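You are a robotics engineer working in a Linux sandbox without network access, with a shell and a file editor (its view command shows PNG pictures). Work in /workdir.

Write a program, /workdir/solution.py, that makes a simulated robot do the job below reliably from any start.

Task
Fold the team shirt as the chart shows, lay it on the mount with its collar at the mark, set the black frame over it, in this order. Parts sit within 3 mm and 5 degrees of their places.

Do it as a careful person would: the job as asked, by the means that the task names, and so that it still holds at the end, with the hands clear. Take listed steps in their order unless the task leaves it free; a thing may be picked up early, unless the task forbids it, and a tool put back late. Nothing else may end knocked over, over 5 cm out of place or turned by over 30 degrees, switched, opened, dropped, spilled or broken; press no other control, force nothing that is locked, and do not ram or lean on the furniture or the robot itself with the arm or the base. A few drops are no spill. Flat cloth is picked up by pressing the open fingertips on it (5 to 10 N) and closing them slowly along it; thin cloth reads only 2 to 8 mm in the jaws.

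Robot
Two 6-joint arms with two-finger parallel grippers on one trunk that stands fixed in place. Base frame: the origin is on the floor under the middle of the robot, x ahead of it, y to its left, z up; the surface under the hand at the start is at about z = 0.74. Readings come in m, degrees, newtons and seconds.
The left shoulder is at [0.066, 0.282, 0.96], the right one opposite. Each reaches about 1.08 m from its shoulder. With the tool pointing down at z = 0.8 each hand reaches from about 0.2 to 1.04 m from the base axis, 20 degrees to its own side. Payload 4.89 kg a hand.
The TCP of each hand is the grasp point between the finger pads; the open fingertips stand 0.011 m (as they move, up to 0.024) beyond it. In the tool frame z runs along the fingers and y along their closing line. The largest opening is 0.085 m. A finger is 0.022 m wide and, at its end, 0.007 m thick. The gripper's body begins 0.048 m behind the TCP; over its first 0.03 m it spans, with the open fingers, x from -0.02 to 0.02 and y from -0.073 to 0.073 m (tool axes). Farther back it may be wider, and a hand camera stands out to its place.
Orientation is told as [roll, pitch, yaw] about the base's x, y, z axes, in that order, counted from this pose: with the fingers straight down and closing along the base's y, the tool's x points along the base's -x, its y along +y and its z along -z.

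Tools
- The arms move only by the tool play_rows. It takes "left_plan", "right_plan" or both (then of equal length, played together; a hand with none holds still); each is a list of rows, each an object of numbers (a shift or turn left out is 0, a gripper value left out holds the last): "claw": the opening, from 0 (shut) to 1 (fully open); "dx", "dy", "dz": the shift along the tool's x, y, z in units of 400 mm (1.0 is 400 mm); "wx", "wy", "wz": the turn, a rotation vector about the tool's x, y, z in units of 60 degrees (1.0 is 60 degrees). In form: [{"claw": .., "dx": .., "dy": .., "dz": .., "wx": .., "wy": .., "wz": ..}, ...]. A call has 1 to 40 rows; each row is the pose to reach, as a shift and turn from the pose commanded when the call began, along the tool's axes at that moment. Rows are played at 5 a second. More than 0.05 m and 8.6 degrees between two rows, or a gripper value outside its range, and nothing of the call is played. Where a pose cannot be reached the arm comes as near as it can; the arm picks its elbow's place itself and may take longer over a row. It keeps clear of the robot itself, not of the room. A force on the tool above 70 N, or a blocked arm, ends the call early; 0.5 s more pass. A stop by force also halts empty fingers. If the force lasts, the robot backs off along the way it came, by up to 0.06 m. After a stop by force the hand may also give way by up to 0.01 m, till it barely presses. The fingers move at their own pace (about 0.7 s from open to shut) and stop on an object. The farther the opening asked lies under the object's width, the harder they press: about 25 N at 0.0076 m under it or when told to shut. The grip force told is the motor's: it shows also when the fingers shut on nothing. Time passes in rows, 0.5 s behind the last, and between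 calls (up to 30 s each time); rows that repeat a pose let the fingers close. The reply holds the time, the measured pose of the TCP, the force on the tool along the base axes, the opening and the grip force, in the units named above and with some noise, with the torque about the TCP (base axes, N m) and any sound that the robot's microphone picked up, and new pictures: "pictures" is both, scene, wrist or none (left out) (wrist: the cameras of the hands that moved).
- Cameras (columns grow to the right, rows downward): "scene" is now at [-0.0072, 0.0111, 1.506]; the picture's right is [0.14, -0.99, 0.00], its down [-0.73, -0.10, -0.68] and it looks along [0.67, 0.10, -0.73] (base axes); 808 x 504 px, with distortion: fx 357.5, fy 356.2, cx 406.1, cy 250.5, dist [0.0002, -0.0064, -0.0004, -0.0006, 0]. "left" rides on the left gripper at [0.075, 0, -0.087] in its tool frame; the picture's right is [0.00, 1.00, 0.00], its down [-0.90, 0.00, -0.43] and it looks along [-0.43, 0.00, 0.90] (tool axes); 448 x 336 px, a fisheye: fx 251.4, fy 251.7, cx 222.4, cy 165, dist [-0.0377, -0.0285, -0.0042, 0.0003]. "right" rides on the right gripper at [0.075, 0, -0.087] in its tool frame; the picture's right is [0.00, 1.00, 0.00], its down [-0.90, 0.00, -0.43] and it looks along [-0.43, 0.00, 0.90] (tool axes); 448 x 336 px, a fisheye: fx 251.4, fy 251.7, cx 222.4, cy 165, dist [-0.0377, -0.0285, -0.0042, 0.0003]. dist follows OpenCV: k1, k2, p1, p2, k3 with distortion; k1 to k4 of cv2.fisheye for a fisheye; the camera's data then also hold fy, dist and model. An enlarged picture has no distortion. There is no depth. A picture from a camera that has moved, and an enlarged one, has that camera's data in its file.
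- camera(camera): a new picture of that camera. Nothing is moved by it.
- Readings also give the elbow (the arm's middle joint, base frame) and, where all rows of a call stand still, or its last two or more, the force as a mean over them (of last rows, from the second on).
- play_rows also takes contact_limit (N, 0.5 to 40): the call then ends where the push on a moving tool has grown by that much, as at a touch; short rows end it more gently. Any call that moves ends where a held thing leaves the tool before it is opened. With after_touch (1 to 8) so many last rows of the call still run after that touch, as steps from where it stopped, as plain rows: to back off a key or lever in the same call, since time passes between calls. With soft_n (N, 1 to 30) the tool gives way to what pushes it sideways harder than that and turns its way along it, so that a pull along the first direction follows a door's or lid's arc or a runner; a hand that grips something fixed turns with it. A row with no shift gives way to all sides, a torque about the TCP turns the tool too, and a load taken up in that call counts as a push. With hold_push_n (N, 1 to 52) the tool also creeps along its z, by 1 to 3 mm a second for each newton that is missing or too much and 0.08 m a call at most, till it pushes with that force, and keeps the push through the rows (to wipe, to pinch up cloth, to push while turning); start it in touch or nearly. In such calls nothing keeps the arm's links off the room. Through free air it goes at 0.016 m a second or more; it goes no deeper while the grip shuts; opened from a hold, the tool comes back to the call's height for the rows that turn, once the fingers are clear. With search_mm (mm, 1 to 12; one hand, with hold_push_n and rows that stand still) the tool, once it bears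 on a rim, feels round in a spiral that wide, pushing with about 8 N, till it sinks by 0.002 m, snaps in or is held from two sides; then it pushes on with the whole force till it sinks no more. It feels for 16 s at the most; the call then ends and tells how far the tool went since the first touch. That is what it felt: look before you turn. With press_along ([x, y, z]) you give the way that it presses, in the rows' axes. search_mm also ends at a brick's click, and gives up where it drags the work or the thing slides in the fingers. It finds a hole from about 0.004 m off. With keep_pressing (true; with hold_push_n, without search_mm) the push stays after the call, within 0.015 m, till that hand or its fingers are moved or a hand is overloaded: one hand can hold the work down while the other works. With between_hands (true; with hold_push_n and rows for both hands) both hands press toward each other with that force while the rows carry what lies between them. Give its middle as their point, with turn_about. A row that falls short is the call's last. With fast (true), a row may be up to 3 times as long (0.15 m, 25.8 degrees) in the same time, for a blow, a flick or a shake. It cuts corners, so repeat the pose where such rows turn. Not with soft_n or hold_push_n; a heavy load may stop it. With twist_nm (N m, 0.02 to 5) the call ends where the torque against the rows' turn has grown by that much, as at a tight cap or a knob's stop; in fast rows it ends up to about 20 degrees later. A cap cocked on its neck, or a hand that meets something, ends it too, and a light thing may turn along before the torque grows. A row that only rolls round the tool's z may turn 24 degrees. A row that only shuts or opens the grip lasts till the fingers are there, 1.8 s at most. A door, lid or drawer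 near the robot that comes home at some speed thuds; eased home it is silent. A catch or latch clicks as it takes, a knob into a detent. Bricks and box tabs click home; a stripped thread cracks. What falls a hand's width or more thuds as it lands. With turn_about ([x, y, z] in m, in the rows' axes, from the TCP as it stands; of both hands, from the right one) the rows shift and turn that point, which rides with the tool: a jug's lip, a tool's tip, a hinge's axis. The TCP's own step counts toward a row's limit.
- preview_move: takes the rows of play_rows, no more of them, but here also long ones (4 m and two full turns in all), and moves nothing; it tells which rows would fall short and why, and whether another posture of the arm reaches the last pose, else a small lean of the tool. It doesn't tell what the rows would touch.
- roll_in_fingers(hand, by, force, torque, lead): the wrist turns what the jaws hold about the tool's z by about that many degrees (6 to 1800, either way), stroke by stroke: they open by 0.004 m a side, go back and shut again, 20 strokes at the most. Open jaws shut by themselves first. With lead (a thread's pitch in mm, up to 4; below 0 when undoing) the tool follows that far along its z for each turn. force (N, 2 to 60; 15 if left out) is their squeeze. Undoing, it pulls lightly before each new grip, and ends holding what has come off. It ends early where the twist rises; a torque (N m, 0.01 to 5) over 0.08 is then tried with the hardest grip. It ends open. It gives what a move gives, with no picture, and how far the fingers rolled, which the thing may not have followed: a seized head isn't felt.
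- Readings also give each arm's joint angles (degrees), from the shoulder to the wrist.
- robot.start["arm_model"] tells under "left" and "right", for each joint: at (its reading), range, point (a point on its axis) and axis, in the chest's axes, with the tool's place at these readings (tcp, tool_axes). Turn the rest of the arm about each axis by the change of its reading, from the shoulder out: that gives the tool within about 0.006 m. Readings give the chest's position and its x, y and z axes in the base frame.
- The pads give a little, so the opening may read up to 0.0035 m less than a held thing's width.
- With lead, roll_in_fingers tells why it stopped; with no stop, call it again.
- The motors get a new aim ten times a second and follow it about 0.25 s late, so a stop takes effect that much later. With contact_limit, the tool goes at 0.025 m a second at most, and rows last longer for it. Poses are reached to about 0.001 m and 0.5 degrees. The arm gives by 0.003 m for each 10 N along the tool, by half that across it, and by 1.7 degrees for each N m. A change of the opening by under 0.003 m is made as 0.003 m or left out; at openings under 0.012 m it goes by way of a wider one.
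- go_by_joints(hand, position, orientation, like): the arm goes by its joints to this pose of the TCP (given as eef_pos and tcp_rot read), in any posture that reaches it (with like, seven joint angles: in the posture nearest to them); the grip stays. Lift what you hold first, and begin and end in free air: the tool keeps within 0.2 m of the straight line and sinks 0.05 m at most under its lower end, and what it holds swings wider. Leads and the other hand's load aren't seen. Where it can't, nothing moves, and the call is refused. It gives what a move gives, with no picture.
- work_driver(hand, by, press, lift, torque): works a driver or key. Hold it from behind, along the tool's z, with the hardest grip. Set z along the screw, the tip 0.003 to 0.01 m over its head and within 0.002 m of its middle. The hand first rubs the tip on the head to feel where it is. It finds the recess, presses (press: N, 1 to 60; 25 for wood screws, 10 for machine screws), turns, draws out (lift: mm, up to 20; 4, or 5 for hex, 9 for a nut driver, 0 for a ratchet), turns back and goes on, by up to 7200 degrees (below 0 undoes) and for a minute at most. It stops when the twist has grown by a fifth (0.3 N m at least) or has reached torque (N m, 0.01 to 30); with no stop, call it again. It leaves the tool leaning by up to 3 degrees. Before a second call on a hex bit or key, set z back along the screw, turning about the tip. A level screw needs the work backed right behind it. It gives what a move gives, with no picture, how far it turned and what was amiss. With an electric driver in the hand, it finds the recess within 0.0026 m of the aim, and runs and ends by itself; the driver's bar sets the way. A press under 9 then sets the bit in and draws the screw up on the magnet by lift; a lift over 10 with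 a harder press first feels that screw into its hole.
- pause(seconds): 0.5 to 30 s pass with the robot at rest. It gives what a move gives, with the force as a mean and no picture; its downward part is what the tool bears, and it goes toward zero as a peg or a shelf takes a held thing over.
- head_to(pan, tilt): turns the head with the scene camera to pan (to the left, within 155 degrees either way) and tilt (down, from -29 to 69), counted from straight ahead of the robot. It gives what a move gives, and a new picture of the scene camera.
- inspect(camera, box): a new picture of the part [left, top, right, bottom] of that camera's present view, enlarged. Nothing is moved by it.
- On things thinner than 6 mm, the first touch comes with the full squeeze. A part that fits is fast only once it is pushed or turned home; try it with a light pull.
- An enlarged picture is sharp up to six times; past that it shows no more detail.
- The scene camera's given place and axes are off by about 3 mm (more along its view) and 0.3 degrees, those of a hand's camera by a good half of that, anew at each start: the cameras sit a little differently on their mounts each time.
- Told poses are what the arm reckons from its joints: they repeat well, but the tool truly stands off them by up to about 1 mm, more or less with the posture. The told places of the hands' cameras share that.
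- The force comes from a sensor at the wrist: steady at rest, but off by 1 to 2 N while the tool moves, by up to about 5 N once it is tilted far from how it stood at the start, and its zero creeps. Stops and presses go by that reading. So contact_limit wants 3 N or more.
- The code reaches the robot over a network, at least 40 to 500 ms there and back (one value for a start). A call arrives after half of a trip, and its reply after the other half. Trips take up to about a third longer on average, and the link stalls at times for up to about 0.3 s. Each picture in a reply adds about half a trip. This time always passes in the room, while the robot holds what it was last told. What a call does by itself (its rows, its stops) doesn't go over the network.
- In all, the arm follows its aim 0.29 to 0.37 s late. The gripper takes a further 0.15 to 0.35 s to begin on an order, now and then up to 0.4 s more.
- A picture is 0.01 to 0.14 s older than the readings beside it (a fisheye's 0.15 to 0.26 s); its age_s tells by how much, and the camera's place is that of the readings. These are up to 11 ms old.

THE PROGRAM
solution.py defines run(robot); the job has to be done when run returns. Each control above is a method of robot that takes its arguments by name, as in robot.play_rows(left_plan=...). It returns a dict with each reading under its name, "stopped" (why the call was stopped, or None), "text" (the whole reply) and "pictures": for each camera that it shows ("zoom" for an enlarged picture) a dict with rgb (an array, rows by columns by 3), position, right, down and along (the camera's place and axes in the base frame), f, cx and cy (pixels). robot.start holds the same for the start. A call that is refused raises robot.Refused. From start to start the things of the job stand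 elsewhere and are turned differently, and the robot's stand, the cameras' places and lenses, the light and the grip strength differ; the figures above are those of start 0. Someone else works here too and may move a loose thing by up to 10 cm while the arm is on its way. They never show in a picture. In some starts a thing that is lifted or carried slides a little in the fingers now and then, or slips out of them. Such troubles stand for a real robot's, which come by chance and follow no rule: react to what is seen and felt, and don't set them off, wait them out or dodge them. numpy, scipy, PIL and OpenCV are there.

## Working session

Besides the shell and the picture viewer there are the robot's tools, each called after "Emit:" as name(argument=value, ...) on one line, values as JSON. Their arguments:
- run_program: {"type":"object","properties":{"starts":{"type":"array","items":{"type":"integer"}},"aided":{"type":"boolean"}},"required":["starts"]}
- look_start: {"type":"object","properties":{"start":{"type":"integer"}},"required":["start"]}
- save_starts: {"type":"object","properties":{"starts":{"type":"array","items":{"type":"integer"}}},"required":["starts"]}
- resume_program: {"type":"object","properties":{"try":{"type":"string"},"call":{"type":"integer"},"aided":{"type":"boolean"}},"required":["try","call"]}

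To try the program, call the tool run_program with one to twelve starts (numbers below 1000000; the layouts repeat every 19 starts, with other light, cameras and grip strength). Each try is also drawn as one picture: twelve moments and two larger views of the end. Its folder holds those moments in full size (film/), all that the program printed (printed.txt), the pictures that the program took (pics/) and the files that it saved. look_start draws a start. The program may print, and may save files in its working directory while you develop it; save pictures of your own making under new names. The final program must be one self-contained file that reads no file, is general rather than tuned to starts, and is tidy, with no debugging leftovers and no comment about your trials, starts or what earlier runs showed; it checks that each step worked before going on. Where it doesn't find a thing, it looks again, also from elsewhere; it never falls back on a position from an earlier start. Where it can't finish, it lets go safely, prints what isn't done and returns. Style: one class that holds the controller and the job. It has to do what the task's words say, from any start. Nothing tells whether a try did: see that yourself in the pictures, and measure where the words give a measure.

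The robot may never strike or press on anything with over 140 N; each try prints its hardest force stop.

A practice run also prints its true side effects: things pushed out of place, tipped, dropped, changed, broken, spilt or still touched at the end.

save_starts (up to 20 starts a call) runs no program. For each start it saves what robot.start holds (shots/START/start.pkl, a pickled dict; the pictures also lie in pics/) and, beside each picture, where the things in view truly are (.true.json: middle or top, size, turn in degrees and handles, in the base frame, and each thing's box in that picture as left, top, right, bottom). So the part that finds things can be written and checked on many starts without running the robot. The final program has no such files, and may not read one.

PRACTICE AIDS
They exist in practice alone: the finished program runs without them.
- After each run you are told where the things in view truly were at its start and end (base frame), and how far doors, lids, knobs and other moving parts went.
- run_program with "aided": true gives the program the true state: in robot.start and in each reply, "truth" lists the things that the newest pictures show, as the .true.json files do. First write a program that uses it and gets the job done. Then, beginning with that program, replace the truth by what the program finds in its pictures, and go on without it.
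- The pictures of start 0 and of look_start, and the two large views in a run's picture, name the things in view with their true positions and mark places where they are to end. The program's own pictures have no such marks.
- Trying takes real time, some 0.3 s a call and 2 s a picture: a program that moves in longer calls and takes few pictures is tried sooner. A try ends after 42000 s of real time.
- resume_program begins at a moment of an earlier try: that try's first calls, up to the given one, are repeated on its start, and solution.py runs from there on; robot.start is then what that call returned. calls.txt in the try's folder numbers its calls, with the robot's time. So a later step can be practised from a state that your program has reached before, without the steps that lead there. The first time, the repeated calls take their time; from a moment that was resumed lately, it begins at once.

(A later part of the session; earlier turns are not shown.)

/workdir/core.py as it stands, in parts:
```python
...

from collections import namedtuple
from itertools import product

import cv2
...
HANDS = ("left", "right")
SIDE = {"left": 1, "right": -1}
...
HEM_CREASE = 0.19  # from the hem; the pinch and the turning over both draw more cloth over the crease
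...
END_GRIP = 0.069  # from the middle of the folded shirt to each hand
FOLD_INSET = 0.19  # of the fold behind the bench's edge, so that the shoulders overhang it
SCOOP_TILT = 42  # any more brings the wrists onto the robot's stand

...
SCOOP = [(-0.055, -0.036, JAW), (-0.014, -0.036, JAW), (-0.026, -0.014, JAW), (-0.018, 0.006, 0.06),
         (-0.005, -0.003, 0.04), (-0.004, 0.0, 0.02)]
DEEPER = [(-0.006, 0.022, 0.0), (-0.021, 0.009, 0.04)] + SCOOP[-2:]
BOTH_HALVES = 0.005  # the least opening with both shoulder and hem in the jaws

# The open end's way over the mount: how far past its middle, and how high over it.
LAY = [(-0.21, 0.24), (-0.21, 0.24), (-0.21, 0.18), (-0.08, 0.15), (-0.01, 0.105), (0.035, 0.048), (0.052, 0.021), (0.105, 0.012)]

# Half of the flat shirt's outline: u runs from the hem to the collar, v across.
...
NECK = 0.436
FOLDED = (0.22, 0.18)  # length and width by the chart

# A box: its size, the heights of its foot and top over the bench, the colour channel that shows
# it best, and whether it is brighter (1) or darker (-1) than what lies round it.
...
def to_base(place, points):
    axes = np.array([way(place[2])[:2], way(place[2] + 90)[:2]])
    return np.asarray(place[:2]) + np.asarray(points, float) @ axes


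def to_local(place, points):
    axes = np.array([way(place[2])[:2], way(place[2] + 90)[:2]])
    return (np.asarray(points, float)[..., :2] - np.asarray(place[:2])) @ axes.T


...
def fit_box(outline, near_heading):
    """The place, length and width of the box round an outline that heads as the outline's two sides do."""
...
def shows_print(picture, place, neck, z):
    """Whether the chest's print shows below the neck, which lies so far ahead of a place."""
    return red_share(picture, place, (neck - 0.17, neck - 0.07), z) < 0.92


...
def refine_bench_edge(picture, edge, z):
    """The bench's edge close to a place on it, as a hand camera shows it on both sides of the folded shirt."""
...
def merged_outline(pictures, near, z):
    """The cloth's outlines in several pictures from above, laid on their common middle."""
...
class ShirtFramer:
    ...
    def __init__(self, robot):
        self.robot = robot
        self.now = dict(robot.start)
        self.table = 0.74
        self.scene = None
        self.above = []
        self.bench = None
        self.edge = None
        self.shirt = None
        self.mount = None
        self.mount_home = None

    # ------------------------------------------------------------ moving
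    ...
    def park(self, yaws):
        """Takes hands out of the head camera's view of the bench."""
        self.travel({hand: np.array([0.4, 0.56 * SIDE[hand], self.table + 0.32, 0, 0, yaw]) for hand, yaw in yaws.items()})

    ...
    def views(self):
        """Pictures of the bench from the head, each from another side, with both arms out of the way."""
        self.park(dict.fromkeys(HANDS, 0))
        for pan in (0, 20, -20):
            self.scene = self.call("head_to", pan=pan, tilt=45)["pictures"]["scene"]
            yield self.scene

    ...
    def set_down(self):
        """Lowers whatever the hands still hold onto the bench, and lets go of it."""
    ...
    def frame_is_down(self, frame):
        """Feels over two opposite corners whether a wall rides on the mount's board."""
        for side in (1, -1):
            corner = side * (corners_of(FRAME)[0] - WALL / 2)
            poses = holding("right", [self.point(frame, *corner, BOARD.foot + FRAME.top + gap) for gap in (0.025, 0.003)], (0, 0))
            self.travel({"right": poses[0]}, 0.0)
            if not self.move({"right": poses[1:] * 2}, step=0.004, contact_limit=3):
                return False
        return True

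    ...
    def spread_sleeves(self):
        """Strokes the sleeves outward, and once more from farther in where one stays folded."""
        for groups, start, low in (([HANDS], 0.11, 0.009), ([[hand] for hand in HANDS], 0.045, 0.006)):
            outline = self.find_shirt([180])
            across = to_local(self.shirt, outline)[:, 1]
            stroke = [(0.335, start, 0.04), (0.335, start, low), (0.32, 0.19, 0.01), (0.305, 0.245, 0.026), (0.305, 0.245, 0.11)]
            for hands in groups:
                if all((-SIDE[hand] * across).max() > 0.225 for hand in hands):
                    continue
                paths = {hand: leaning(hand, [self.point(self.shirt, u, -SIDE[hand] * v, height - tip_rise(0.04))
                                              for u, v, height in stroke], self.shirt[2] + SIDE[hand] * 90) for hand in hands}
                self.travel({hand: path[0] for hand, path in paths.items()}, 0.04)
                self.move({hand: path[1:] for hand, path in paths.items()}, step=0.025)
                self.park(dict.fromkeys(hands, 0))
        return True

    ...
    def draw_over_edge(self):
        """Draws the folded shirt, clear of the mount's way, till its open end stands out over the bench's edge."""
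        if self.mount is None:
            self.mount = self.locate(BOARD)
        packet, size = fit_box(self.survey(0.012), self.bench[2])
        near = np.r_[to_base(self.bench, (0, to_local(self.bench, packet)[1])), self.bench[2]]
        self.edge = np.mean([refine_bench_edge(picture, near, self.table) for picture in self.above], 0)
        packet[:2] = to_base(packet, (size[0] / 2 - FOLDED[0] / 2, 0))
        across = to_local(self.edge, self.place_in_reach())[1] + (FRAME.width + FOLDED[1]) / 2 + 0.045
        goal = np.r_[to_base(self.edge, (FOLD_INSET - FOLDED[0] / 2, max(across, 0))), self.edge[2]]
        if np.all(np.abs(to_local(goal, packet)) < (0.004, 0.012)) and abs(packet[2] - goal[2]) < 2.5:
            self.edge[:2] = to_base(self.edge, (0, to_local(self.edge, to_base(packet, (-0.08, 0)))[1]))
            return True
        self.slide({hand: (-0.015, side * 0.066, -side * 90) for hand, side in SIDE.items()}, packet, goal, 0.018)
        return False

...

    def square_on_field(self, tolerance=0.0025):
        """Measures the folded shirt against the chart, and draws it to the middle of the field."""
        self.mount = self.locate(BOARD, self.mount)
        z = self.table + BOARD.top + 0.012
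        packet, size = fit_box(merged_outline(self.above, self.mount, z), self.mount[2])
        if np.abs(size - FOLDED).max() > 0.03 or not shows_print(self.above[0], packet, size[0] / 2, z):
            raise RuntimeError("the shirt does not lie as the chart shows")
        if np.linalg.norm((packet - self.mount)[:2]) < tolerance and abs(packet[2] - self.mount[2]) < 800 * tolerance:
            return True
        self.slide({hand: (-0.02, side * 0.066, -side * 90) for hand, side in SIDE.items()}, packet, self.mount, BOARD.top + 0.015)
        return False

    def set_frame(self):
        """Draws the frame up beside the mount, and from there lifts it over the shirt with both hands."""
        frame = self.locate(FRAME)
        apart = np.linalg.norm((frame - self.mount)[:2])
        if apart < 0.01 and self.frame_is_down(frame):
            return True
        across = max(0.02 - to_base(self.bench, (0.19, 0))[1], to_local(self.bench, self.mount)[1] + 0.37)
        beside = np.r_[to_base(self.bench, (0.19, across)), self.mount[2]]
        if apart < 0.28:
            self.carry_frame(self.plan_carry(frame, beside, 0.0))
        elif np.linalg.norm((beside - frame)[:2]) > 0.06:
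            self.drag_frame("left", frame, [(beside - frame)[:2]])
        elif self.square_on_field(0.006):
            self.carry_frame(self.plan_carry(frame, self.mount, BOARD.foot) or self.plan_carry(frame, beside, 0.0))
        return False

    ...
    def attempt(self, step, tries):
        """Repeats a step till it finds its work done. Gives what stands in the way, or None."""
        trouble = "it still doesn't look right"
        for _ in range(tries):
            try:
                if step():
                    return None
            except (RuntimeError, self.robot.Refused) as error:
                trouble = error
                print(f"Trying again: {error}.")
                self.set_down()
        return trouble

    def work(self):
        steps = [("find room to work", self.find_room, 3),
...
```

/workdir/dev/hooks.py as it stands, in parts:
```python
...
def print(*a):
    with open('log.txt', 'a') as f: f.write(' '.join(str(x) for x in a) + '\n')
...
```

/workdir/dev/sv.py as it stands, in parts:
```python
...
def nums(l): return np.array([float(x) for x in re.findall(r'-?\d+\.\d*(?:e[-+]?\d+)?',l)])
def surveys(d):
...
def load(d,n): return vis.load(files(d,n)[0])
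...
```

View /tmp/m.png

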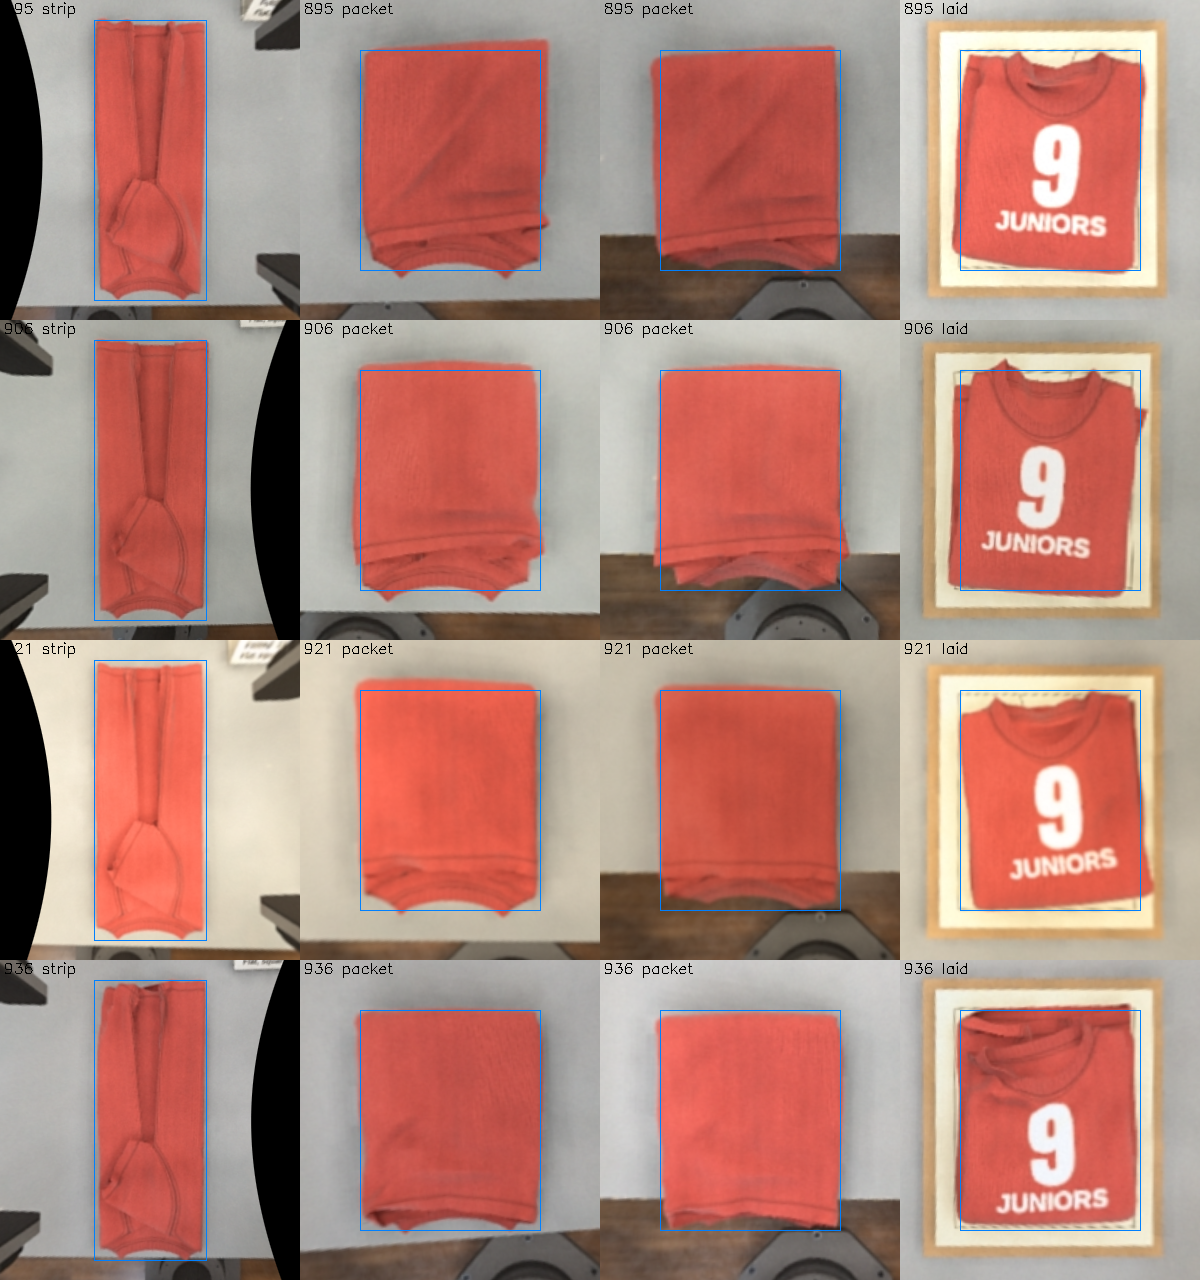

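```bash
cd /workdir && cat > dev/t_len.py <<'E'
import sys,glob,re,ast,pickle; sys.path[:0]=['/workdir','/workdir/dev']
from core import *
from sv import *
np.set_printoptions(precision=0,suppress=True,linewidth=200)
for d in sorted(sum([glob.glob(f'dev/keep/{int(r):03d}_*') for r in sys.argv[1:]],[])):
    st=int(d.split('start')[1]); S=surveys(d); TT={}; n=0; w=[]; fin=None
    for l in open(d+'/log.txt'):
        if l[0]=='#': n=int(l.split()[0][1:])
        if 'TRUTH' in l: TT[n]=ast.literal_eval(l.split('TRUTH')[1].strip())
        if 'grip<scoop' in l: w+=[int(float(x)*1e4) for x in re.findall(r' w(0\.\d+)',l)]
        if l.startswith('PACKET'): fin=nums(l)
    tr=lambda k: TT[max(x for x in TT if x<k)]
    f=S['strip'][-1][1]; pics,g=S['packet'][0]; U=tr(pics[0]); nn=lambda p:(g[3]/2-to_local(g,p)[...,0])*1000
    pics2,g2=S['packet'][-1]; U2=tr(pics2[0]); n2=lambda p:(g2[3]/2-to_local(g2,p)[...,0])*1000
    print(d[9:12],st,'L%d'%(st%19),'strip %.0f'%(f[3]*1000),'packet',np.array([p[1][3] for p in S['packet']])*1000,'neck %.0f z%.0f'%(nn(U['neck']),U['neck'][2]*1000-740),'hem',nn(U['own_corners'][:2]),n2(U2['own_corners'][:2]),w,'final',fin[3:5]*1000,'neck %.0f top %.0f'%(fin[7]*1000,fin[9]*1000-756),fin[10:]*1000)
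E
python3 dev/t_len.py 20 21 22
```

```text
020 745 L4 strip 449 packet [238. 235. 227.] neck 226 z2 hem [196. 187.] [194. 184.] [] final [214. 178.] neck 96 top 37 [84. 74.]
020 752 L11 strip 427 packet [227. 224. 220.] neck 216 z-22 hem [200. 187.] [196. 185.] [] final [216. 179.] neck 88 top 33 [91. 73.]
020 754 L13 strip 446 packet [234. 231. 218.] neck 222 z2 hem [196. 202.] [194. 200.] [] final [209. 177.] neck 89 top 36 [89. 86.]
020 760 L0 strip 449 packet [234. 232. 226.] neck 221 z2 hem [194. 199.] [193. 196.] [] final [212. 176.] neck 88 top 35 [92. 95.]
020 768 L8 strip 446 packet [237. 234. 226.] neck 222 z2 hem [197. 183.] [197. 183.] [] final [216. 185.] neck 92 top 37 [85. 73.]
020 772 L12 strip 438 packet [238. 234. 226.] neck 228 z-8 hem [203. 196.] [201. 194.] [] final [220. 184.] neck 93 top 33 [84. 76.]
020 780 L1 strip 454 packet [247. 245. 225. 229.] neck 233 z2 hem [186. 205.] [183. 200.] [] final [209. 187.] neck 91 top 39 [67. 87.]
020 787 L8 strip 446 packet [230. 228. 221.] neck 217 z2 hem [201. 207.] [199. 205.] [] final [211. 182.] neck 89 top 33 [90. 99.]
020 794 L15 strip 427 packet [228. 227. 224.] neck 216 z-12 hem [202. 200.] [201. 199.] [] final [214. 186.] neck 94 top 34 [100. 102.]
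020 801 L3 strip 449 packet [232. 229. 218.] neck 220 z2 hem [196. 202.] [195. 198.] [] final [205. 174.] neck 88 top 37 [95. 92.]
020 809 L11 strip 431 packet [232. 230. 220.] neck 220 z-12 hem [184. 193.] [182. 192.] [] final [218. 181.] neck 98 top 33 [83. 86.]
020 812 L14 strip 453 packet [236. 233. 224.] neck 223 z2 hem [190. 183.] [190. 183.] [] final [216. 174.] neck 89 top 35 [80. 70.]
021 819 L2 strip 452 packet [234. 232. 226.] neck 219 z2 hem [209. 207.] [206. 205.] [65, 76] final [209. 189.] neck 89 top 36 [92. 91.]
021 828 L11 strip 435 packet [230. 228.] neck 220 z-12 hem [194. 189.] [193. 188.] [44, 41, 70, 63] final [207. 189.] neck 95 top 33 [84. 80.]
021 830 L13 strip 443 packet [242. 240. 230.] neck 231 z2 hem [195. 193.] [193. 190.] [67, 64] final [198. 186.] neck 90 top 39 [77. 73.]
021 845 L9 strip 445 packet [235. 232. 221.] neck 223 z2 hem [205. 195.] [201. 192.] [84, 65] final [206. 193.] neck 92 top 36 [90. 81.]
021 847 L11 strip 425 packet [232. 230. 227.] neck 219 z-27 hem [176. 189.] [174. 188.] [76, 76] final [228. 194.] neck 103 top 31 [62. 66.]
021 848 L12 strip 433 packet [239. 236. 226.] neck 228 z-14 hem [186. 189.] [184. 188.] [84, 67] final [216. 191.] neck 98 top 35 [76. 72.]
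021 862 L7 strip 446 packet [236. 234. 228.] neck 224 z2 hem [199. 195.] [197. 194.] [68, 40, 73, 73] final [216. 184.] neck 96 top 29 [90. 82.]
021 870 L15 strip 431 packet [219. 217. 228.] neck 217 z-25 hem [187. 187.] [185. 184.] [79, 41, 101, 47, 89, 84] final [211. 185.] neck 92 top 39 [77. 67.]
021 873 L18 strip 449 packet [249. 246. 230.] neck 235 z2 hem [180. 193.] [177. 190.] [47, 40, 60, 72] final [216. 185.] neck 101 top 34 [67. 78.]
021 875 L1 strip 446 packet [246. 243. 226.] neck 232 z2 hem [188. 199.] [185. 197.] [46, 77, 73, 77] final [210. 182.] neck 99 top 34 [79. 87.]
021 884 L10 strip 453 packet [240. 238. 223.] neck 226 z2 hem [198. 190.] [196. 189.] [80, 69] final [220. 187.] neck 97 top 33 [91. 76.]
021 891 L17 strip 448 packet [236. 233. 224.] neck 222 z2 hem [198. 205.] [196. 201.] [68, 73] final [217. 186.] neck 88 top 33 [85. 85.]
022 895 L2 strip 451 packet [238. 236. 226.] neck 224 z2 hem [205. 193.] [204. 191.] [73, 73] final [218. 185.] neck 92 top 29 [94. 89.]
022 904 L11 strip 430 packet [217. 214. 219.] neck 213 z-20 hem [200. 205.] [198. 202.] [71, 88] final [229. 182.] neck 94 top 32 [86. 97.]
022 906 L13 strip 447 packet [241. 238. 225.] neck 230 z2 hem [202. 202.] [200. 200.] [80, 76] final [228. 193.] neck 100 top 30 [88. 85.]
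022 921 L9 strip 444 packet [239. 236. 223.] neck 226 z2 hem [187. 200.] [184. 198.] [47, 76, 64, 76] final [210. 181.] neck 92 top 30 [80. 97.]
022 924 L12 strip 430 packet [228. 226. 223.] neck 218 z-18 hem [203. 187.] [200. 191.] [86, 74] final [229. 182.] neck 98 top 32 [90. 78.]
022 925 L13 strip 448 packet [241. 238. 226.] neck 227 z2 hem [191. 199.] [191. 197.] [68, 72] final [226. 182.] neck 98 top 30 [79. 89.]
022 936 L5 strip 452 packet [225. 223. 216.] neck 211 z2 hem [204. 204.] [202. 203.] [47, 69, 64, 64] final [219. 183.] neck 74 top 41 [90. 95.]
022 937 L6 strip 448 packet [237. 235. 223.] neck 225 z2 hem [197. 197.] [195. 196.] [69, 69] final [215. 177.] neck 97 top 32 [88. 88.]
022 946 L15 strip 427 packet [224. 222. 221.] neck 215 z-15 hem [192. 201.] [190. 200.] [69, 71] final [214. 180.] neck 94 top 32 [87. 93.]
022 954 L4 strip 448 packet [232. 229. 217.] neck 220 z2 hem [192. 205.] [194. 203.] [71, 77] final [215. 180.] neck 96 top 30 [91. 91.]
022 961 L11 strip 436 packet [228. 226. 222.] neck 213 z-20 hem [195. 200.] [194. 198.] [77, 92] final [222. 188.] neck 96 top 30 [82. 88.]
022 966 L16 strip 447 packet [239. 237. 224.] neck 225 z2 hem [193. 200.] [190. 197.] [87, 69] final [215. 184.] neck 97 top 32 [87. 90.]
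```

View /workdir/runs/022_start936/film.png

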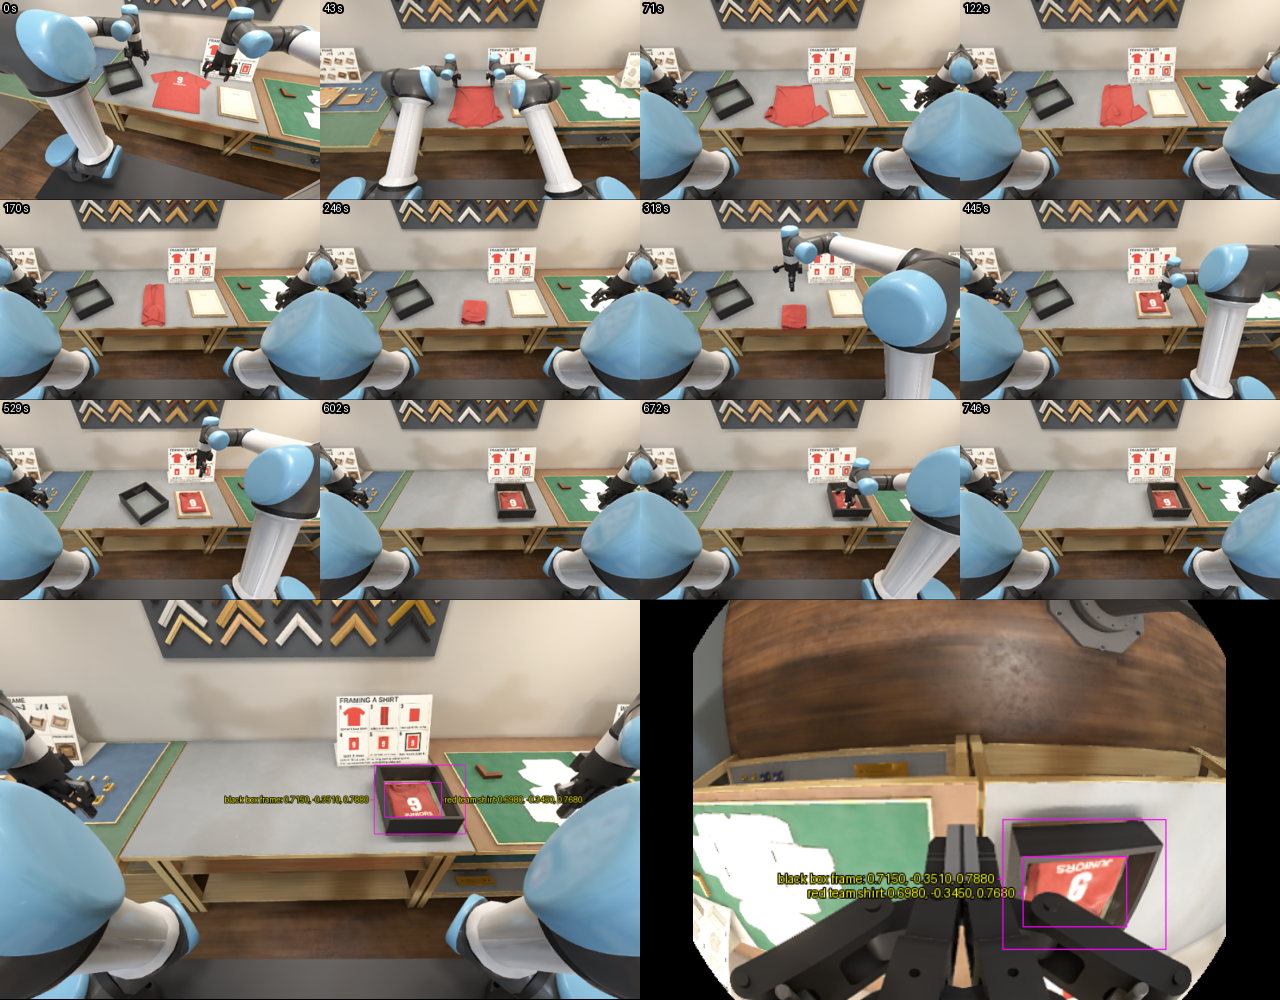

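```bash
cd /workdir && cat > dev/t_len2.py <<'E'
import sys,glob,re,ast,pickle; sys.path[:0]=['/workdir','/workdir/dev']
from core import *
from sv import *
np.set_printoptions(precision=0,suppress=True,linewidth=200)
L=pickle.load(open('dev/lay.pkl','rb'))
for d in sorted(sum([glob.glob(f'dev/keep/{int(r):03d}_*') for r in sys.argv[1:]],[])):
    st=int(d.split('start')[1]); S=surveys(d); TT={}; n=0
    for l in open(d+'/log.txt'):
        if l[0]=='#': n=int(l.split()[0][1:])
        if 'TRUTH' in l: TT[n]=ast.literal_eval(l.split('TRUTH')[1].strip())
    tr=lambda k: TT[max(x for x in TT if x<k)]
    b=np.array(L[st%19][0],float)
    f=S['strip'][-1][1]; pics,g=S['packet'][0]
    hem=to_base(f,(f[3]/2,0)); fold=to_base(g,(g[3]/2,0)); dd=to_local(f,hem)[0]-to_local(f,fold)[0]
    near=np.r_[to_base(b,(0,to_local(b,g)[1])),b[2]]
    e=np.mean([refine_bench_edge(load(d,k),near,.74) for k in pics],0)
    out=[]
    for pics,g in S['packet']:
        U=tr(pics[0]); nk=np.array(U['neck']); o=-to_local(e,nk)[0]; dz=max(0,.742-nk[2]); ins=to_local(e,to_base(g,(g[3]/2,0)))[0]
        out.append('ins %.0f len %.0f neck %.0f'%(ins*1000,g[3]*1000,(ins+(np.hypot(o,dz)*1.03 if o>0 else o))*1000))
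    print(d[9:12],st,'L%d'%(st%19),'strip %.0f est %.0f'%(f[3]*1000,448-dd*1000),' | '.join([out[0],out[-1]]))
E
python3 dev/t_len2.py 20 21 22
```

```text
020 745 L4 strip 449 est 250 ins 265 len 238 neck 226 | ins 185 len 227 neck 222
020 752 L11 strip 427 est 249 ins 193 len 227 neck 227 | ins 184 len 220 neck 224
020 754 L13 strip 446 est 242 ins 260 len 234 neck 222 | ins 186 len 218 neck 220
020 760 L0 strip 449 est 244 ins 249 len 234 neck 221 | ins 193 len 226 neck 219
020 768 L8 strip 446 est 252 ins 263 len 237 neck 223 | ins 193 len 226 neck 220
020 772 L12 strip 438 est 254 ins 209 len 238 neck 231 | ins 192 len 226 neck 227
020 780 L1 strip 454 est 258 ins 258 len 247 neck 233 | ins 194 len 229 neck 228
020 787 L8 strip 446 est 211 ins 233 len 230 neck 216 | ins 193 len 221 neck 214
020 794 L15 strip 427 est 251 ins 198 len 228 neck 221 | ins 191 len 224 neck 220
020 801 L3 strip 449 est 242 ins 263 len 232 neck 220 | ins 185 len 218 neck 217
020 809 L11 strip 431 est 248 ins 199 len 232 neck 225 | ins 183 len 220 neck 221
020 812 L14 strip 453 est 249 ins 250 len 236 neck 223 | ins 186 len 224 neck 221
021 819 L2 strip 452 est 249 ins 246 len 234 neck 219 | ins 197 len 226 neck 217
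021 828 L11 strip 435 est 241 ins 201 len 230 neck 225 | ins 200 len 228 neck 224
021 830 L13 strip 443 est 247 ins 263 len 242 neck 231 | ins 197 len 230 neck 229
021 845 L9 strip 445 est 234 ins 243 len 235 neck 223 | ins 189 len 221 neck 220
021 847 L11 strip 425 est 255 ins 195 len 232 neck 234 | ins 189 len 227 neck 232
021 848 L12 strip 433 est 252 ins 207 len 239 neck 233 | ins 190 len 226 neck 231
021 862 L7 strip 446 est 237 ins 254 len 236 neck 224 | ins 196 len 228 neck 222
021 870 L15 strip 431 est 233 ins 184 len 219 neck 226 | ins 195 len 228 neck 228
021 873 L18 strip 449 est 247 ins 239 len 249 neck 234 | ins 197 len 230 neck 230
021 875 L1 strip 446 est 260 ins 253 len 246 neck 232 | ins 190 len 226 neck 229
021 884 L10 strip 453 est 239 ins 257 len 240 neck 225 | ins 188 len 223 neck 223
021 891 L17 strip 448 est 241 ins 257 len 236 neck 222 | ins 189 len 224 neck 219
022 895 L2 strip 451 est 247 ins 265 len 238 neck 224 | ins 190 len 226 neck 222
022 904 L11 strip 430 est 233 ins 183 len 217 neck 221 | ins 188 len 219 neck 220
022 906 L13 strip 447 est 238 ins 256 len 241 neck 230 | ins 190 len 225 neck 226
022 921 L9 strip 444 est 253 ins 268 len 239 neck 226 | ins 188 len 223 neck 223
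022 924 L12 strip 430 est 245 ins 194 len 228 neck 226 | ins 190 len 223 neck 223
022 925 L13 strip 448 est 239 ins 261 len 241 neck 227 | ins 189 len 226 neck 226
022 936 L5 strip 452 est 232 ins 235 len 225 neck 211 | ins 189 len 216 neck 210
022 937 L6 strip 448 est 236 ins 254 len 237 neck 225 | ins 189 len 223 neck 222
022 946 L15 strip 427 est 241 ins 190 len 224 neck 221 | ins 188 len 221 neck 219
022 954 L4 strip 448 est 251 ins 258 len 232 neck 220 | ins 190 len 217 neck 217
022 961 L11 strip 436 est 247 ins 192 len 228 neck 223 | ins 188 len 222 neck 221
022 966 L16 strip 447 est 235 ins 250 len 239 neck 225 | ins 186 len 224 neck 220
```

```bash
cd /workdir && python3 - <<'E'
import cv2,numpy as np
d='dev/keep/022_start936/pics/'
ims=[cv2.resize(cv2.imread(d+f),(480,360)) for f in ['016_left.png','027_zoom.png','038_zoom.png','046_zoom.png','058_left.png','068_zoom.png','082_right.png','106_left.png','106_right.png']]
cv2.imwrite('/tmp/m.png',np.vstack([np.hstack(ims[i:i+3]) for i in (0,3,6)]))
E
grep -E '^#(1[0-9]|2[0-3]) ' dev/keep/022_start936/log.txt | cut -c1-260
```

```text
#10 play_rows travel<park<views<look_at_cloth t=16.1 wall=27 | l [0.3999,0.5601,1.0595] r[0.0,0.0,0.1] F[1.1,-0.5,-0.8] w0.0853 g0.0 | r [0.4002,-0.5597,1.0599] r[0.0,0.0,0.1] F[-0.8,1.3,0.3] w0.0853 g0.1
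#11 head_to views<look_at_cloth<find_shirt<turn_face_down t=17.3 wall=30
#12 inspect zoom<look_at_cloth<find_shirt<turn_face_down t=None wall=31
#13 play_rows travel<park<pinch<turn_face_down t=21.9 wall=36 | l [0.3999,0.5601,1.0603] r[-0.1,0.0,-85.9] F[1.1,-1.4,-0.6] w0.0853 g0.1 | r [0.3998,-0.5606,1.0607] r[0.2,0.0,94.1] F[-0.7,1.1,-0.5] w0.0853 g0.0
#14 play_rows travel<pinch<turn_face_down<attempt t=26.5 wall=42 | l [0.5305,0.2178,0.8194] r[-0.1,0.0,-85.8] F[1.5,-0.3,-0.2] w0.028 g0.2 | r [0.5519,-0.0877,0.82] r[0.0,0.0,94.1] F[-0.4,0.9,0.5] w0.0276 g0.1
#15 play_rows grip<pinch<turn_face_down<attempt t=27.6 wall=45 | l [0.5307,0.2179,0.8192] r[-0.1,0.0,-85.8] F[1.5,-0.3,0.0] w0.028 g0.0 | r [0.5521,-0.0879,0.8198] r[0.0,0.0,94.1] F[0.2,0.8,-0.5] w0.0276 g0.0
#16 play_rows pinch<turn_face_down<attempt<work t=28.9 wall=49 | l [0.5319,0.2216,0.7714] r[0.2,0.0,-85.8] F[2.2,0.0,-1.6] w0.028 g0.0 | r [0.5531,-0.0868,0.7718] r[0.0,0.0,94.1] F[-0.7,0.7,-0.1] w0.0276 g0.1
#17 play_rows grip<press_and_shut<pinch<turn_face_down t=35.8 wall=195 | l [0.534,0.2215,0.7657] r[0.5,0.1,-85.7] F[1.9,-1.9,6.8] w0.0024 g17.4 | r [0.5541,-0.0863,0.7657] r[-0.5,-0.3,94.1] F[1.0,3.1,6.8] w0.0024 g43.6
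#18 play_rows carry<carry<turn_face_down<attempt t=42.8 wall=331 | l [0.8978,0.2169,0.7688] r[7.6,-0.2,-89.0] F[0.3,-1.8,2.5] w0.0024 g16.8 | r [0.9038,-0.0947,0.7679] r[-7.8,0.1,91.4] F[-0.9,1.2,1.1] w0.002 g44.3
#19 play_rows grip<let_go<turn_face_down<attempt t=44.5 wall=358 | l [0.898,0.217,0.7691] r[7.8,-0.2,-89.0] F[1.7,-1.2,3.1] w0.0284 g0.1 | r [0.9035,-0.0949,0.7679] r[-7.7,0.1,91.3] F[0.4,0.7,1.7] w0.028 g0.0
#20 play_rows let_go<turn_face_down<attempt<work t=46.3 wall=382 | l [0.9181,0.2172,0.8074] r[7.7,-0.2,-89.0] F[1.6,-1.1,-0.2] w0.0284 g0.1 | r [0.9239,-0.0951,0.8078] r[-7.8,0.1,91.3] F[-0.3,0.5,-0.7] w0.0284 g0.1
#21 play_rows travel<park<views<look_at_cloth t=51.1 wall=389 | l [0.4004,0.5599,1.0604] r[0.1,-0.1,-0.1] F[1.7,-0.9,-1.3] w0.0284 g0.0 | r [0.3994,-0.5572,1.0619] r[-0.3,0.3,-0.2] F[-0.4,1.5,0.2] w0.028 g0.1
#22 head_to views<look_at_cloth<find_shirt<turn_face_down t=52.3 wall=391
#23 inspect zoom<look_at_cloth<find_shirt<turn_face_down t=None wall=392
```

View /tmp/m.png

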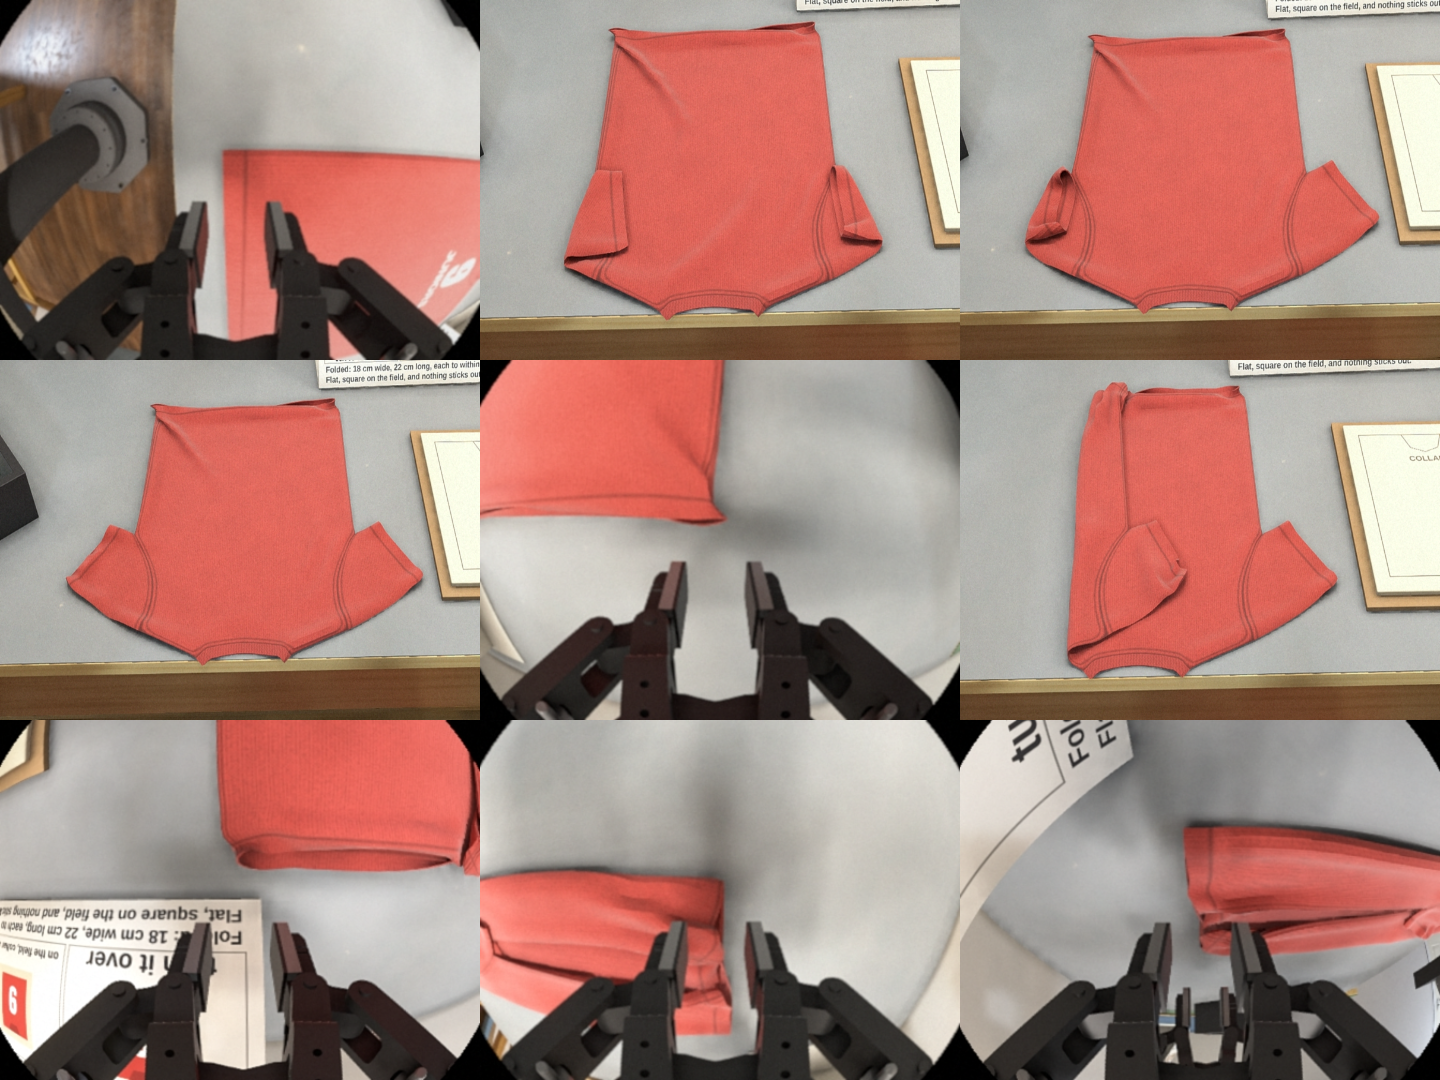

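```bash
cd /workdir && python3 - <<'E'
s=open('core.py').read()
def rep(a,b,n=1):
    global s
    assert s.count(a)==n,(a,s.count(a))
    s=s.replace(a,b)
rep('''FOLD_INSET = 0.19  # of the fold behind the bench's edge, so that the shoulders overhang it
''','''OVERHANG = (0.046, 0.053)  # least and most of the collar over the bench's edge; the hem ends about on that edge
DROOP = 0.45  # by this share overhanging cloth is longer than it looks from above
''')
rep('''DEEPER = [(-0.006, 0.022, 0.0), (-0.021, 0.009, 0.04)] + SCOOP[-2:]
''','''DEEPER = [(-0.006, 0.022, 0.0), (-0.021, 0.009, 0.04)] + SCOOP[-2:]  # draws the cloth out, and reaches in again
''')
rep('''# The open end's way over the mount: how far past its middle, and how high over it.
LAY = [(-0.21, 0.24), (-0.21, 0.24), (-0.21, 0.18), (-0.08, 0.15), (-0.01, 0.105), (0.035, 0.048), (0.052, 0.021), (0.105, 0.012)]
''','''# The open end's way over the mount, which trails the fold onto it: how far past its middle, and how high over it.
LAY = [(-0.21, 0.24), (-0.21, 0.24), (-0.21, 0.18), (-0.08, 0.15), (-0.01, 0.105), (0.035, 0.048), (0.052, 0.021),
       (0.105, 0.012)]
''')
rep('''FOLDED = (0.22, 0.18)  # length and width by the chart
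''','''FOLDED = (0.22, 0.18)  # length and width by the chart
LEEWAY = 0.015  # that the chart gives to each
''')
rep('''        self.edge = None
        self.shirt = None
''','''        self.edge = None
        self.fold_inset = None
        self.shirt = None
        self.size = None
''')
rep('''        packet[:2] = to_base(packet, (size[0] / 2 - FOLDED[0] / 2, 0))
''','''        if self.fold_inset is None:
            length = size[0] + DROOP * max(size[0] / 2 - to_local(self.edge, packet)[0] - 0.01, 0)
            self.fold_inset = length - np.clip(length - HEM_CREASE, *OVERHANG)
        packet[:2] = to_base(packet, (size[0] / 2 - FOLDED[0] / 2, 0))
''')
rep('(FOLD_INSET - FOLDED[0] / 2, max(across, 0))','(self.fold_inset - FOLDED[0] / 2, max(across, 0))')
rep('''    def square_on_field(self, tolerance=0.0025):''','''    def square_on_field(self, most_shift=0.0025, most_turn=2):''')
rep('''        packet, size = fit_box(merged_outline(self.above, self.mount, z), self.mount[2])
        if np.abs(size - FOLDED).max() > 0.03 or not shows_print(self.above[0], packet, size[0] / 2, z):
            raise RuntimeError("the shirt does not lie as the chart shows")
        if np.linalg.norm((packet - self.mount)[:2]) < tolerance and abs(packet[2] - self.mount[2]) < 800 * tolerance:
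''','''        packet, self.size = fit_box(merged_outline(self.above, self.mount, z), self.mount[2])
        if np.abs(self.size - FOLDED).max() > 2 * LEEWAY or not shows_print(self.above[0], packet, self.size[0] / 2, z):
            raise RuntimeError("the shirt does not lie as the chart shows")
        if np.linalg.norm((packet - self.mount)[:2]) < most_shift and abs(packet[2] - self.mount[2]) < most_turn:
''')
rep('self.square_on_field(0.006)','self.square_on_field(0.004, 4)')
rep('''                                              for u, v, height in stroke], self.shirt[2] + SIDE[hand] * 90) for hand in hands}
''','''                                              for u, v, height in stroke], self.shirt[2] + SIDE[hand] * 90) for hand in hands}
                if not all(paths.values()):
                    raise RuntimeError("a sleeve lies out of reach")
''')
rep('''for gap in (0.025, 0.003)], (0, 0))
''','''for gap in (0.025, 0.003)], (0, 0))
            if poses is None:
                raise RuntimeError("the frame stands out of reach")
''')
rep('''        for _ in range(tries):
            try:
                if step():
                    return None
            except (RuntimeError, self.robot.Refused) as error:
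                trouble = error
                print(f"Trying again: {error}.")
                self.set_down()
        return trouble
''','''        for _ in range(tries):
            try:
                if step():
                    return None
            except self.troubles as error:
                trouble = error
                print(f"Setback: {error}.")
                with suppress(*self.troubles):
                    self.set_down()
        return trouble
''')
rep('''        self.now = dict(robot.start)
''','''        self.troubles = (RuntimeError, ValueError, robot.Refused)
        self.now = dict(robot.start)
''')
rep('''                break
        self.park(dict.fromkeys(HANDS, 0))
''','''                break
        if self.size is not None:
            verdict = "within" if np.abs(self.size - FOLDED).max() <= LEEWAY else "not within"
            print(f"The folded shirt measures {1000 * self.size[0]:.0f} by {1000 * self.size[1]:.0f} mm, {verdict} the chart's leeway.")
        with suppress(*self.troubles):
            self.park(dict.fromkeys(HANDS, 0))
''')
rep('''from collections import namedtuple
''','''from collections import namedtuple
from contextlib import suppress
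''')
open('core.py','w').write(s)
E
cat dev/fake.py; python3 -m pyflakes core.py 2>&1 | head; awk 'length>130' core.py | wc -l
```

```text
"""dry run: kinematic fake robot that shows the start picture; catches plain bugs"""
import sys,pickle,os,numpy as np
sys.path.insert(0,'/workdir')
from scipy.spatial.transform import Rotation as Rot
class Fake:
    class Refused(Exception): pass
    def __init__(s,i):
        s.start=pickle.load(open(f'/workdir/shots/{i}/start.pkl','rb')); s.st=dict(s.start); s.st['t']=0; s.roll={}
    def head_to(s,**k): return dict(s.st,pictures={'scene':s.start['pictures']['scene']})
    def inspect(s,**k): return dict(s.st,pictures={'zoom':s.start['pictures']['scene']})
    def pause(s,**k): return dict(s.st,pictures={})
    def play_rows(s,**k):
        D=np.diag([-1.,1,-1]); n=0
        for h in ('left','right'):
            if h+'_plan' not in k: continue
            rows=k[h+'_plan']; n=len(rows); assert 1<=n<=40
            R=Rot.from_euler('xyz',s.st[h+'_tcp_rot'],degrees=True).as_matrix()@D; p=np.array(s.st[h+'_eef_pos']); pd=np.zeros(3); pw=Rot.identity()
            for r in rows:
                assert all(type(v) is float for v in r.values()),r
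                d=np.array([r.get(x,0) for x in('dx','dy','dz')])*.4; w=Rot.from_rotvec(np.array([r.get(x,0) for x in('wx','wy','wz')])*60,degrees=True)
                assert np.linalg.norm(d-pd)<=.05 and np.degrees((pw.inv()*w).magnitude())<=8.6,(d,pd,np.degrees((pw.inv()*w).magnitude())); pd,pw=d,w
                pose=np.r_[p+R@d,Rot.from_matrix(R@w.as_matrix()@D).as_euler('xyz',degrees=True)]; a=S.arm_state(h,pose)
                if a[0]>.815 or abs(a[2])>175 or abs(a[2]-s.roll.get(h,a[2]))>90: note(f'REACH {h} {pose.round(2)} {np.round(a,3)}')
                s.roll[h]=a[2]
                if 'claw' in r: assert 0<=r['claw']<=1; s.st[h+'_gripper_width']=max(.01,r['claw']*.085)
            s.st[h+'_eef_pos']=np.round(p+R@d,4).tolist(); s.st[h+'_tcp_rot']=np.round(Rot.from_matrix(R@w.as_matrix()@D).as_euler('xyz',degrees=True),1).tolist()
        s.st['t']=round(s.st['t']+n*.2+.5,1)
        return dict(s.st,pictures=s.start['pictures'])
import core as S
NOTES=[]
def note(x):
    import traceback
    if len(NOTES)<4: NOTES.append(x+' in '+'<'.join(t.name for t in traceback.extract_stack()[-7:-4]))
class J(S.ShirtFramer):
    stage=0; off=0
    def setup(j,i):
        e,sh,F,M=pickle.load(open('/workdir/dev/lay.pkl','rb'))[i]; j.P={S.BOARD:M+(0,0,90),S.FRAME:F+(0,0,90)}; j.log=[]
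    def look_at_cloth(j,*a):
        o=super().look_at_cloth(*a)
        if not j.stage: return o
        sh=np.r_[S.to_base(j.bench,(.455+j.fw-np.clip(j.bench[0]-.49,0,.06),j.off)),j.bench[2]+180]; P=S.SHIRT.copy()
        if j.stage==2: P[:,1]=np.maximum(P[:,1],-.09)
        if j.stage>=3: P=np.array([(0,.09),(.44,.09),(.44,-.09),(0,-.09)])
        if j.stage>=4: P[:,0]=np.maximum(P[:,0],.22)
        if j.stage>=5: P[:,0]-=.33; sh=j.P[S.BOARD]
        P=P[np.linalg.norm(P-np.roll(P,1,0),axis=1)>1e-4]
        return S.along_outline(S.to_base(sh,P),.001)[0]
    def survey(j,h): o=j.look_at_cloth(); j.overhead(o.mean(0),h); return o
    def look_for(j,b): return j.P[b].copy()
    def locate(j,b,last=None): j.overhead(j.P[b],b.top); return j.P[b].copy()
    def let_go(j,*a,**k): j.stage+=1; j.log.append(str([int(j.pose(h)[4]) for h in S.HANDS])); super().let_go(*a,**k)
    fw=0
    def grip(j,h,o,**k):
        if o==[.05]: j.stage+=1; j.log.append('lay'+str([int(j.pose(h)[4]) for h in S.HANDS]))
        return super().grip(h,o,**k)
    def slide(j,s,p,g,h): super().slide(s,p,g,h); j.fw+=S.to_local(p,g)[0]; j.off+=S.to_local(p,g)[1]; j.log.append(f'slide{j.off:.2f}')
    def push_mount(j,a): j.log.append(f'push{S.to_local(j.mount,a).round(2)}'); super().push_mount(a); j.P[S.BOARD]=j.mount.copy()
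    def drag_frame(j,h,f,s,rest=0):
        super().drag_frame(h,f,s,rest); j.P[S.FRAME][:2]+=s[-1]; j.log.append('drag')
    def plan_carry(j,f,g,r): j.goal=g; return super().plan_carry(f,g,r)
    def carry_frame(j,c): super().carry_frame(c); j.P[S.FRAME]=j.goal.copy(); j.log.append('carry'+str([int(x[0][4]) for x in c.values()]))
if __name__=='__main__':
    es=S.edge_spot
    S.merged_outline=lambda *a: j.look_at_cloth()
    S.seen_outline=lambda p,near,z,**k: None
    S.edge_spot=lambda o,near,*a: np.array(near) if o is None else es(o,near,*a)
    S.refine_bench_edge=lambda p,e,z: e
    rs=S.red_share
    for i in map(int,sys.argv[1:]) if sys.argv[1:] else range(19):
        j=J(Fake(i)); j.setup(i); S.red_share=lambda *a: rs(*a) if j.stage==0 else .7 if j.stage>=5 else 0 if j.stage==4 else 1
        S.print=lambda *a: None if a[0]=='PACKET' else j.log.append(str(a)); NOTES.clear()
        exec(os.environ.get('PRE','')); j.work(); print(i,j.now['t'],' '.join(j.log).replace(', ',','),*NOTES,sep=' ; ')
python3.13: No module named pyflakes
4
```

```bash
cd /workdir && (for l in "0 5" "11 12" "13 15"; do python3 dev/fake.py $l & done; wait) 2>&1 | cut -c1-400; awk 'length>130' core.py; cp core.py solution.py; cp core.py dev/core_023.py
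```

```text
0 ; 421.3 ; [0,0] [-4,0] [0,-4] [0,0] slide0.01 push[-0.03  0.18] lay[0,0] drag carry[0,0] drag ("The folded shirt measures 220 by 180 mm,within the chart's leeway.",)
5 ; 424.6 ; [0,0] [-4,0] [0,-20] [0,0] slide0.00 push[-0.02  0.12] lay[0,0] drag carry[0,0] drag ("The folded shirt measures 220 by 180 mm,within the chart's leeway.",)
13 ; 424.7 ; [0,0] [-8,0] [0,0] [0,0] slide0.12 push[-0.03  0.3 ] lay[0,0] drag carry[0,0] drag ("The folded shirt measures 220 by 180 mm,within the chart's leeway.",)
15 ; 451.4 ; [0,0] [-4,0] [0,-32] slide-0.13 [0,0] slide-0.06 push[-0.02  0.11] lay[-8,0] drag carry[0,0] drag ("The folded shirt measures 220 by 180 mm,within the chart's leeway.",)
11 ; 485.0 ; drag [-8,0] [0,-20] [0,-4] slide0.14 [0,0] slide0.14 push[-0.04  0.38] lay[-8,0] drag carry[0,0] drag ("The folded shirt measures 220 by 180 mm,within the chart's leeway.",)
12 ; 424.9 ; [0,0] [-16,0] [0,-16] [0,0] slide0.04 push[-0.03  0.2 ] lay[-8,0] drag carry[0,0] drag ("The folded shirt measures 220 by 180 mm,within the chart's leeway.",)
            self.move({hand: [np.r_[self.pose(hand)[:2], course[-1][2] - 0.001, course[-1][3:]]] for hand, course in courses.items()},
        paths = {hand: [pose_at(self.point(self.edge, u, side * END_GRIP, height), hinged(self.edge[2] - side * 90, side * tilt, 0))
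        self.slide({hand: (-0.02, side * 0.066, -side * 90) for hand, side in SIDE.items()}, packet, self.mount, BOARD.top + 0.015)
            print(f"The folded shirt measures {1000 * self.size[0]:.0f} by {1000 * self.size[1]:.0f} mm, {verdict} the chart's leeway.")
```

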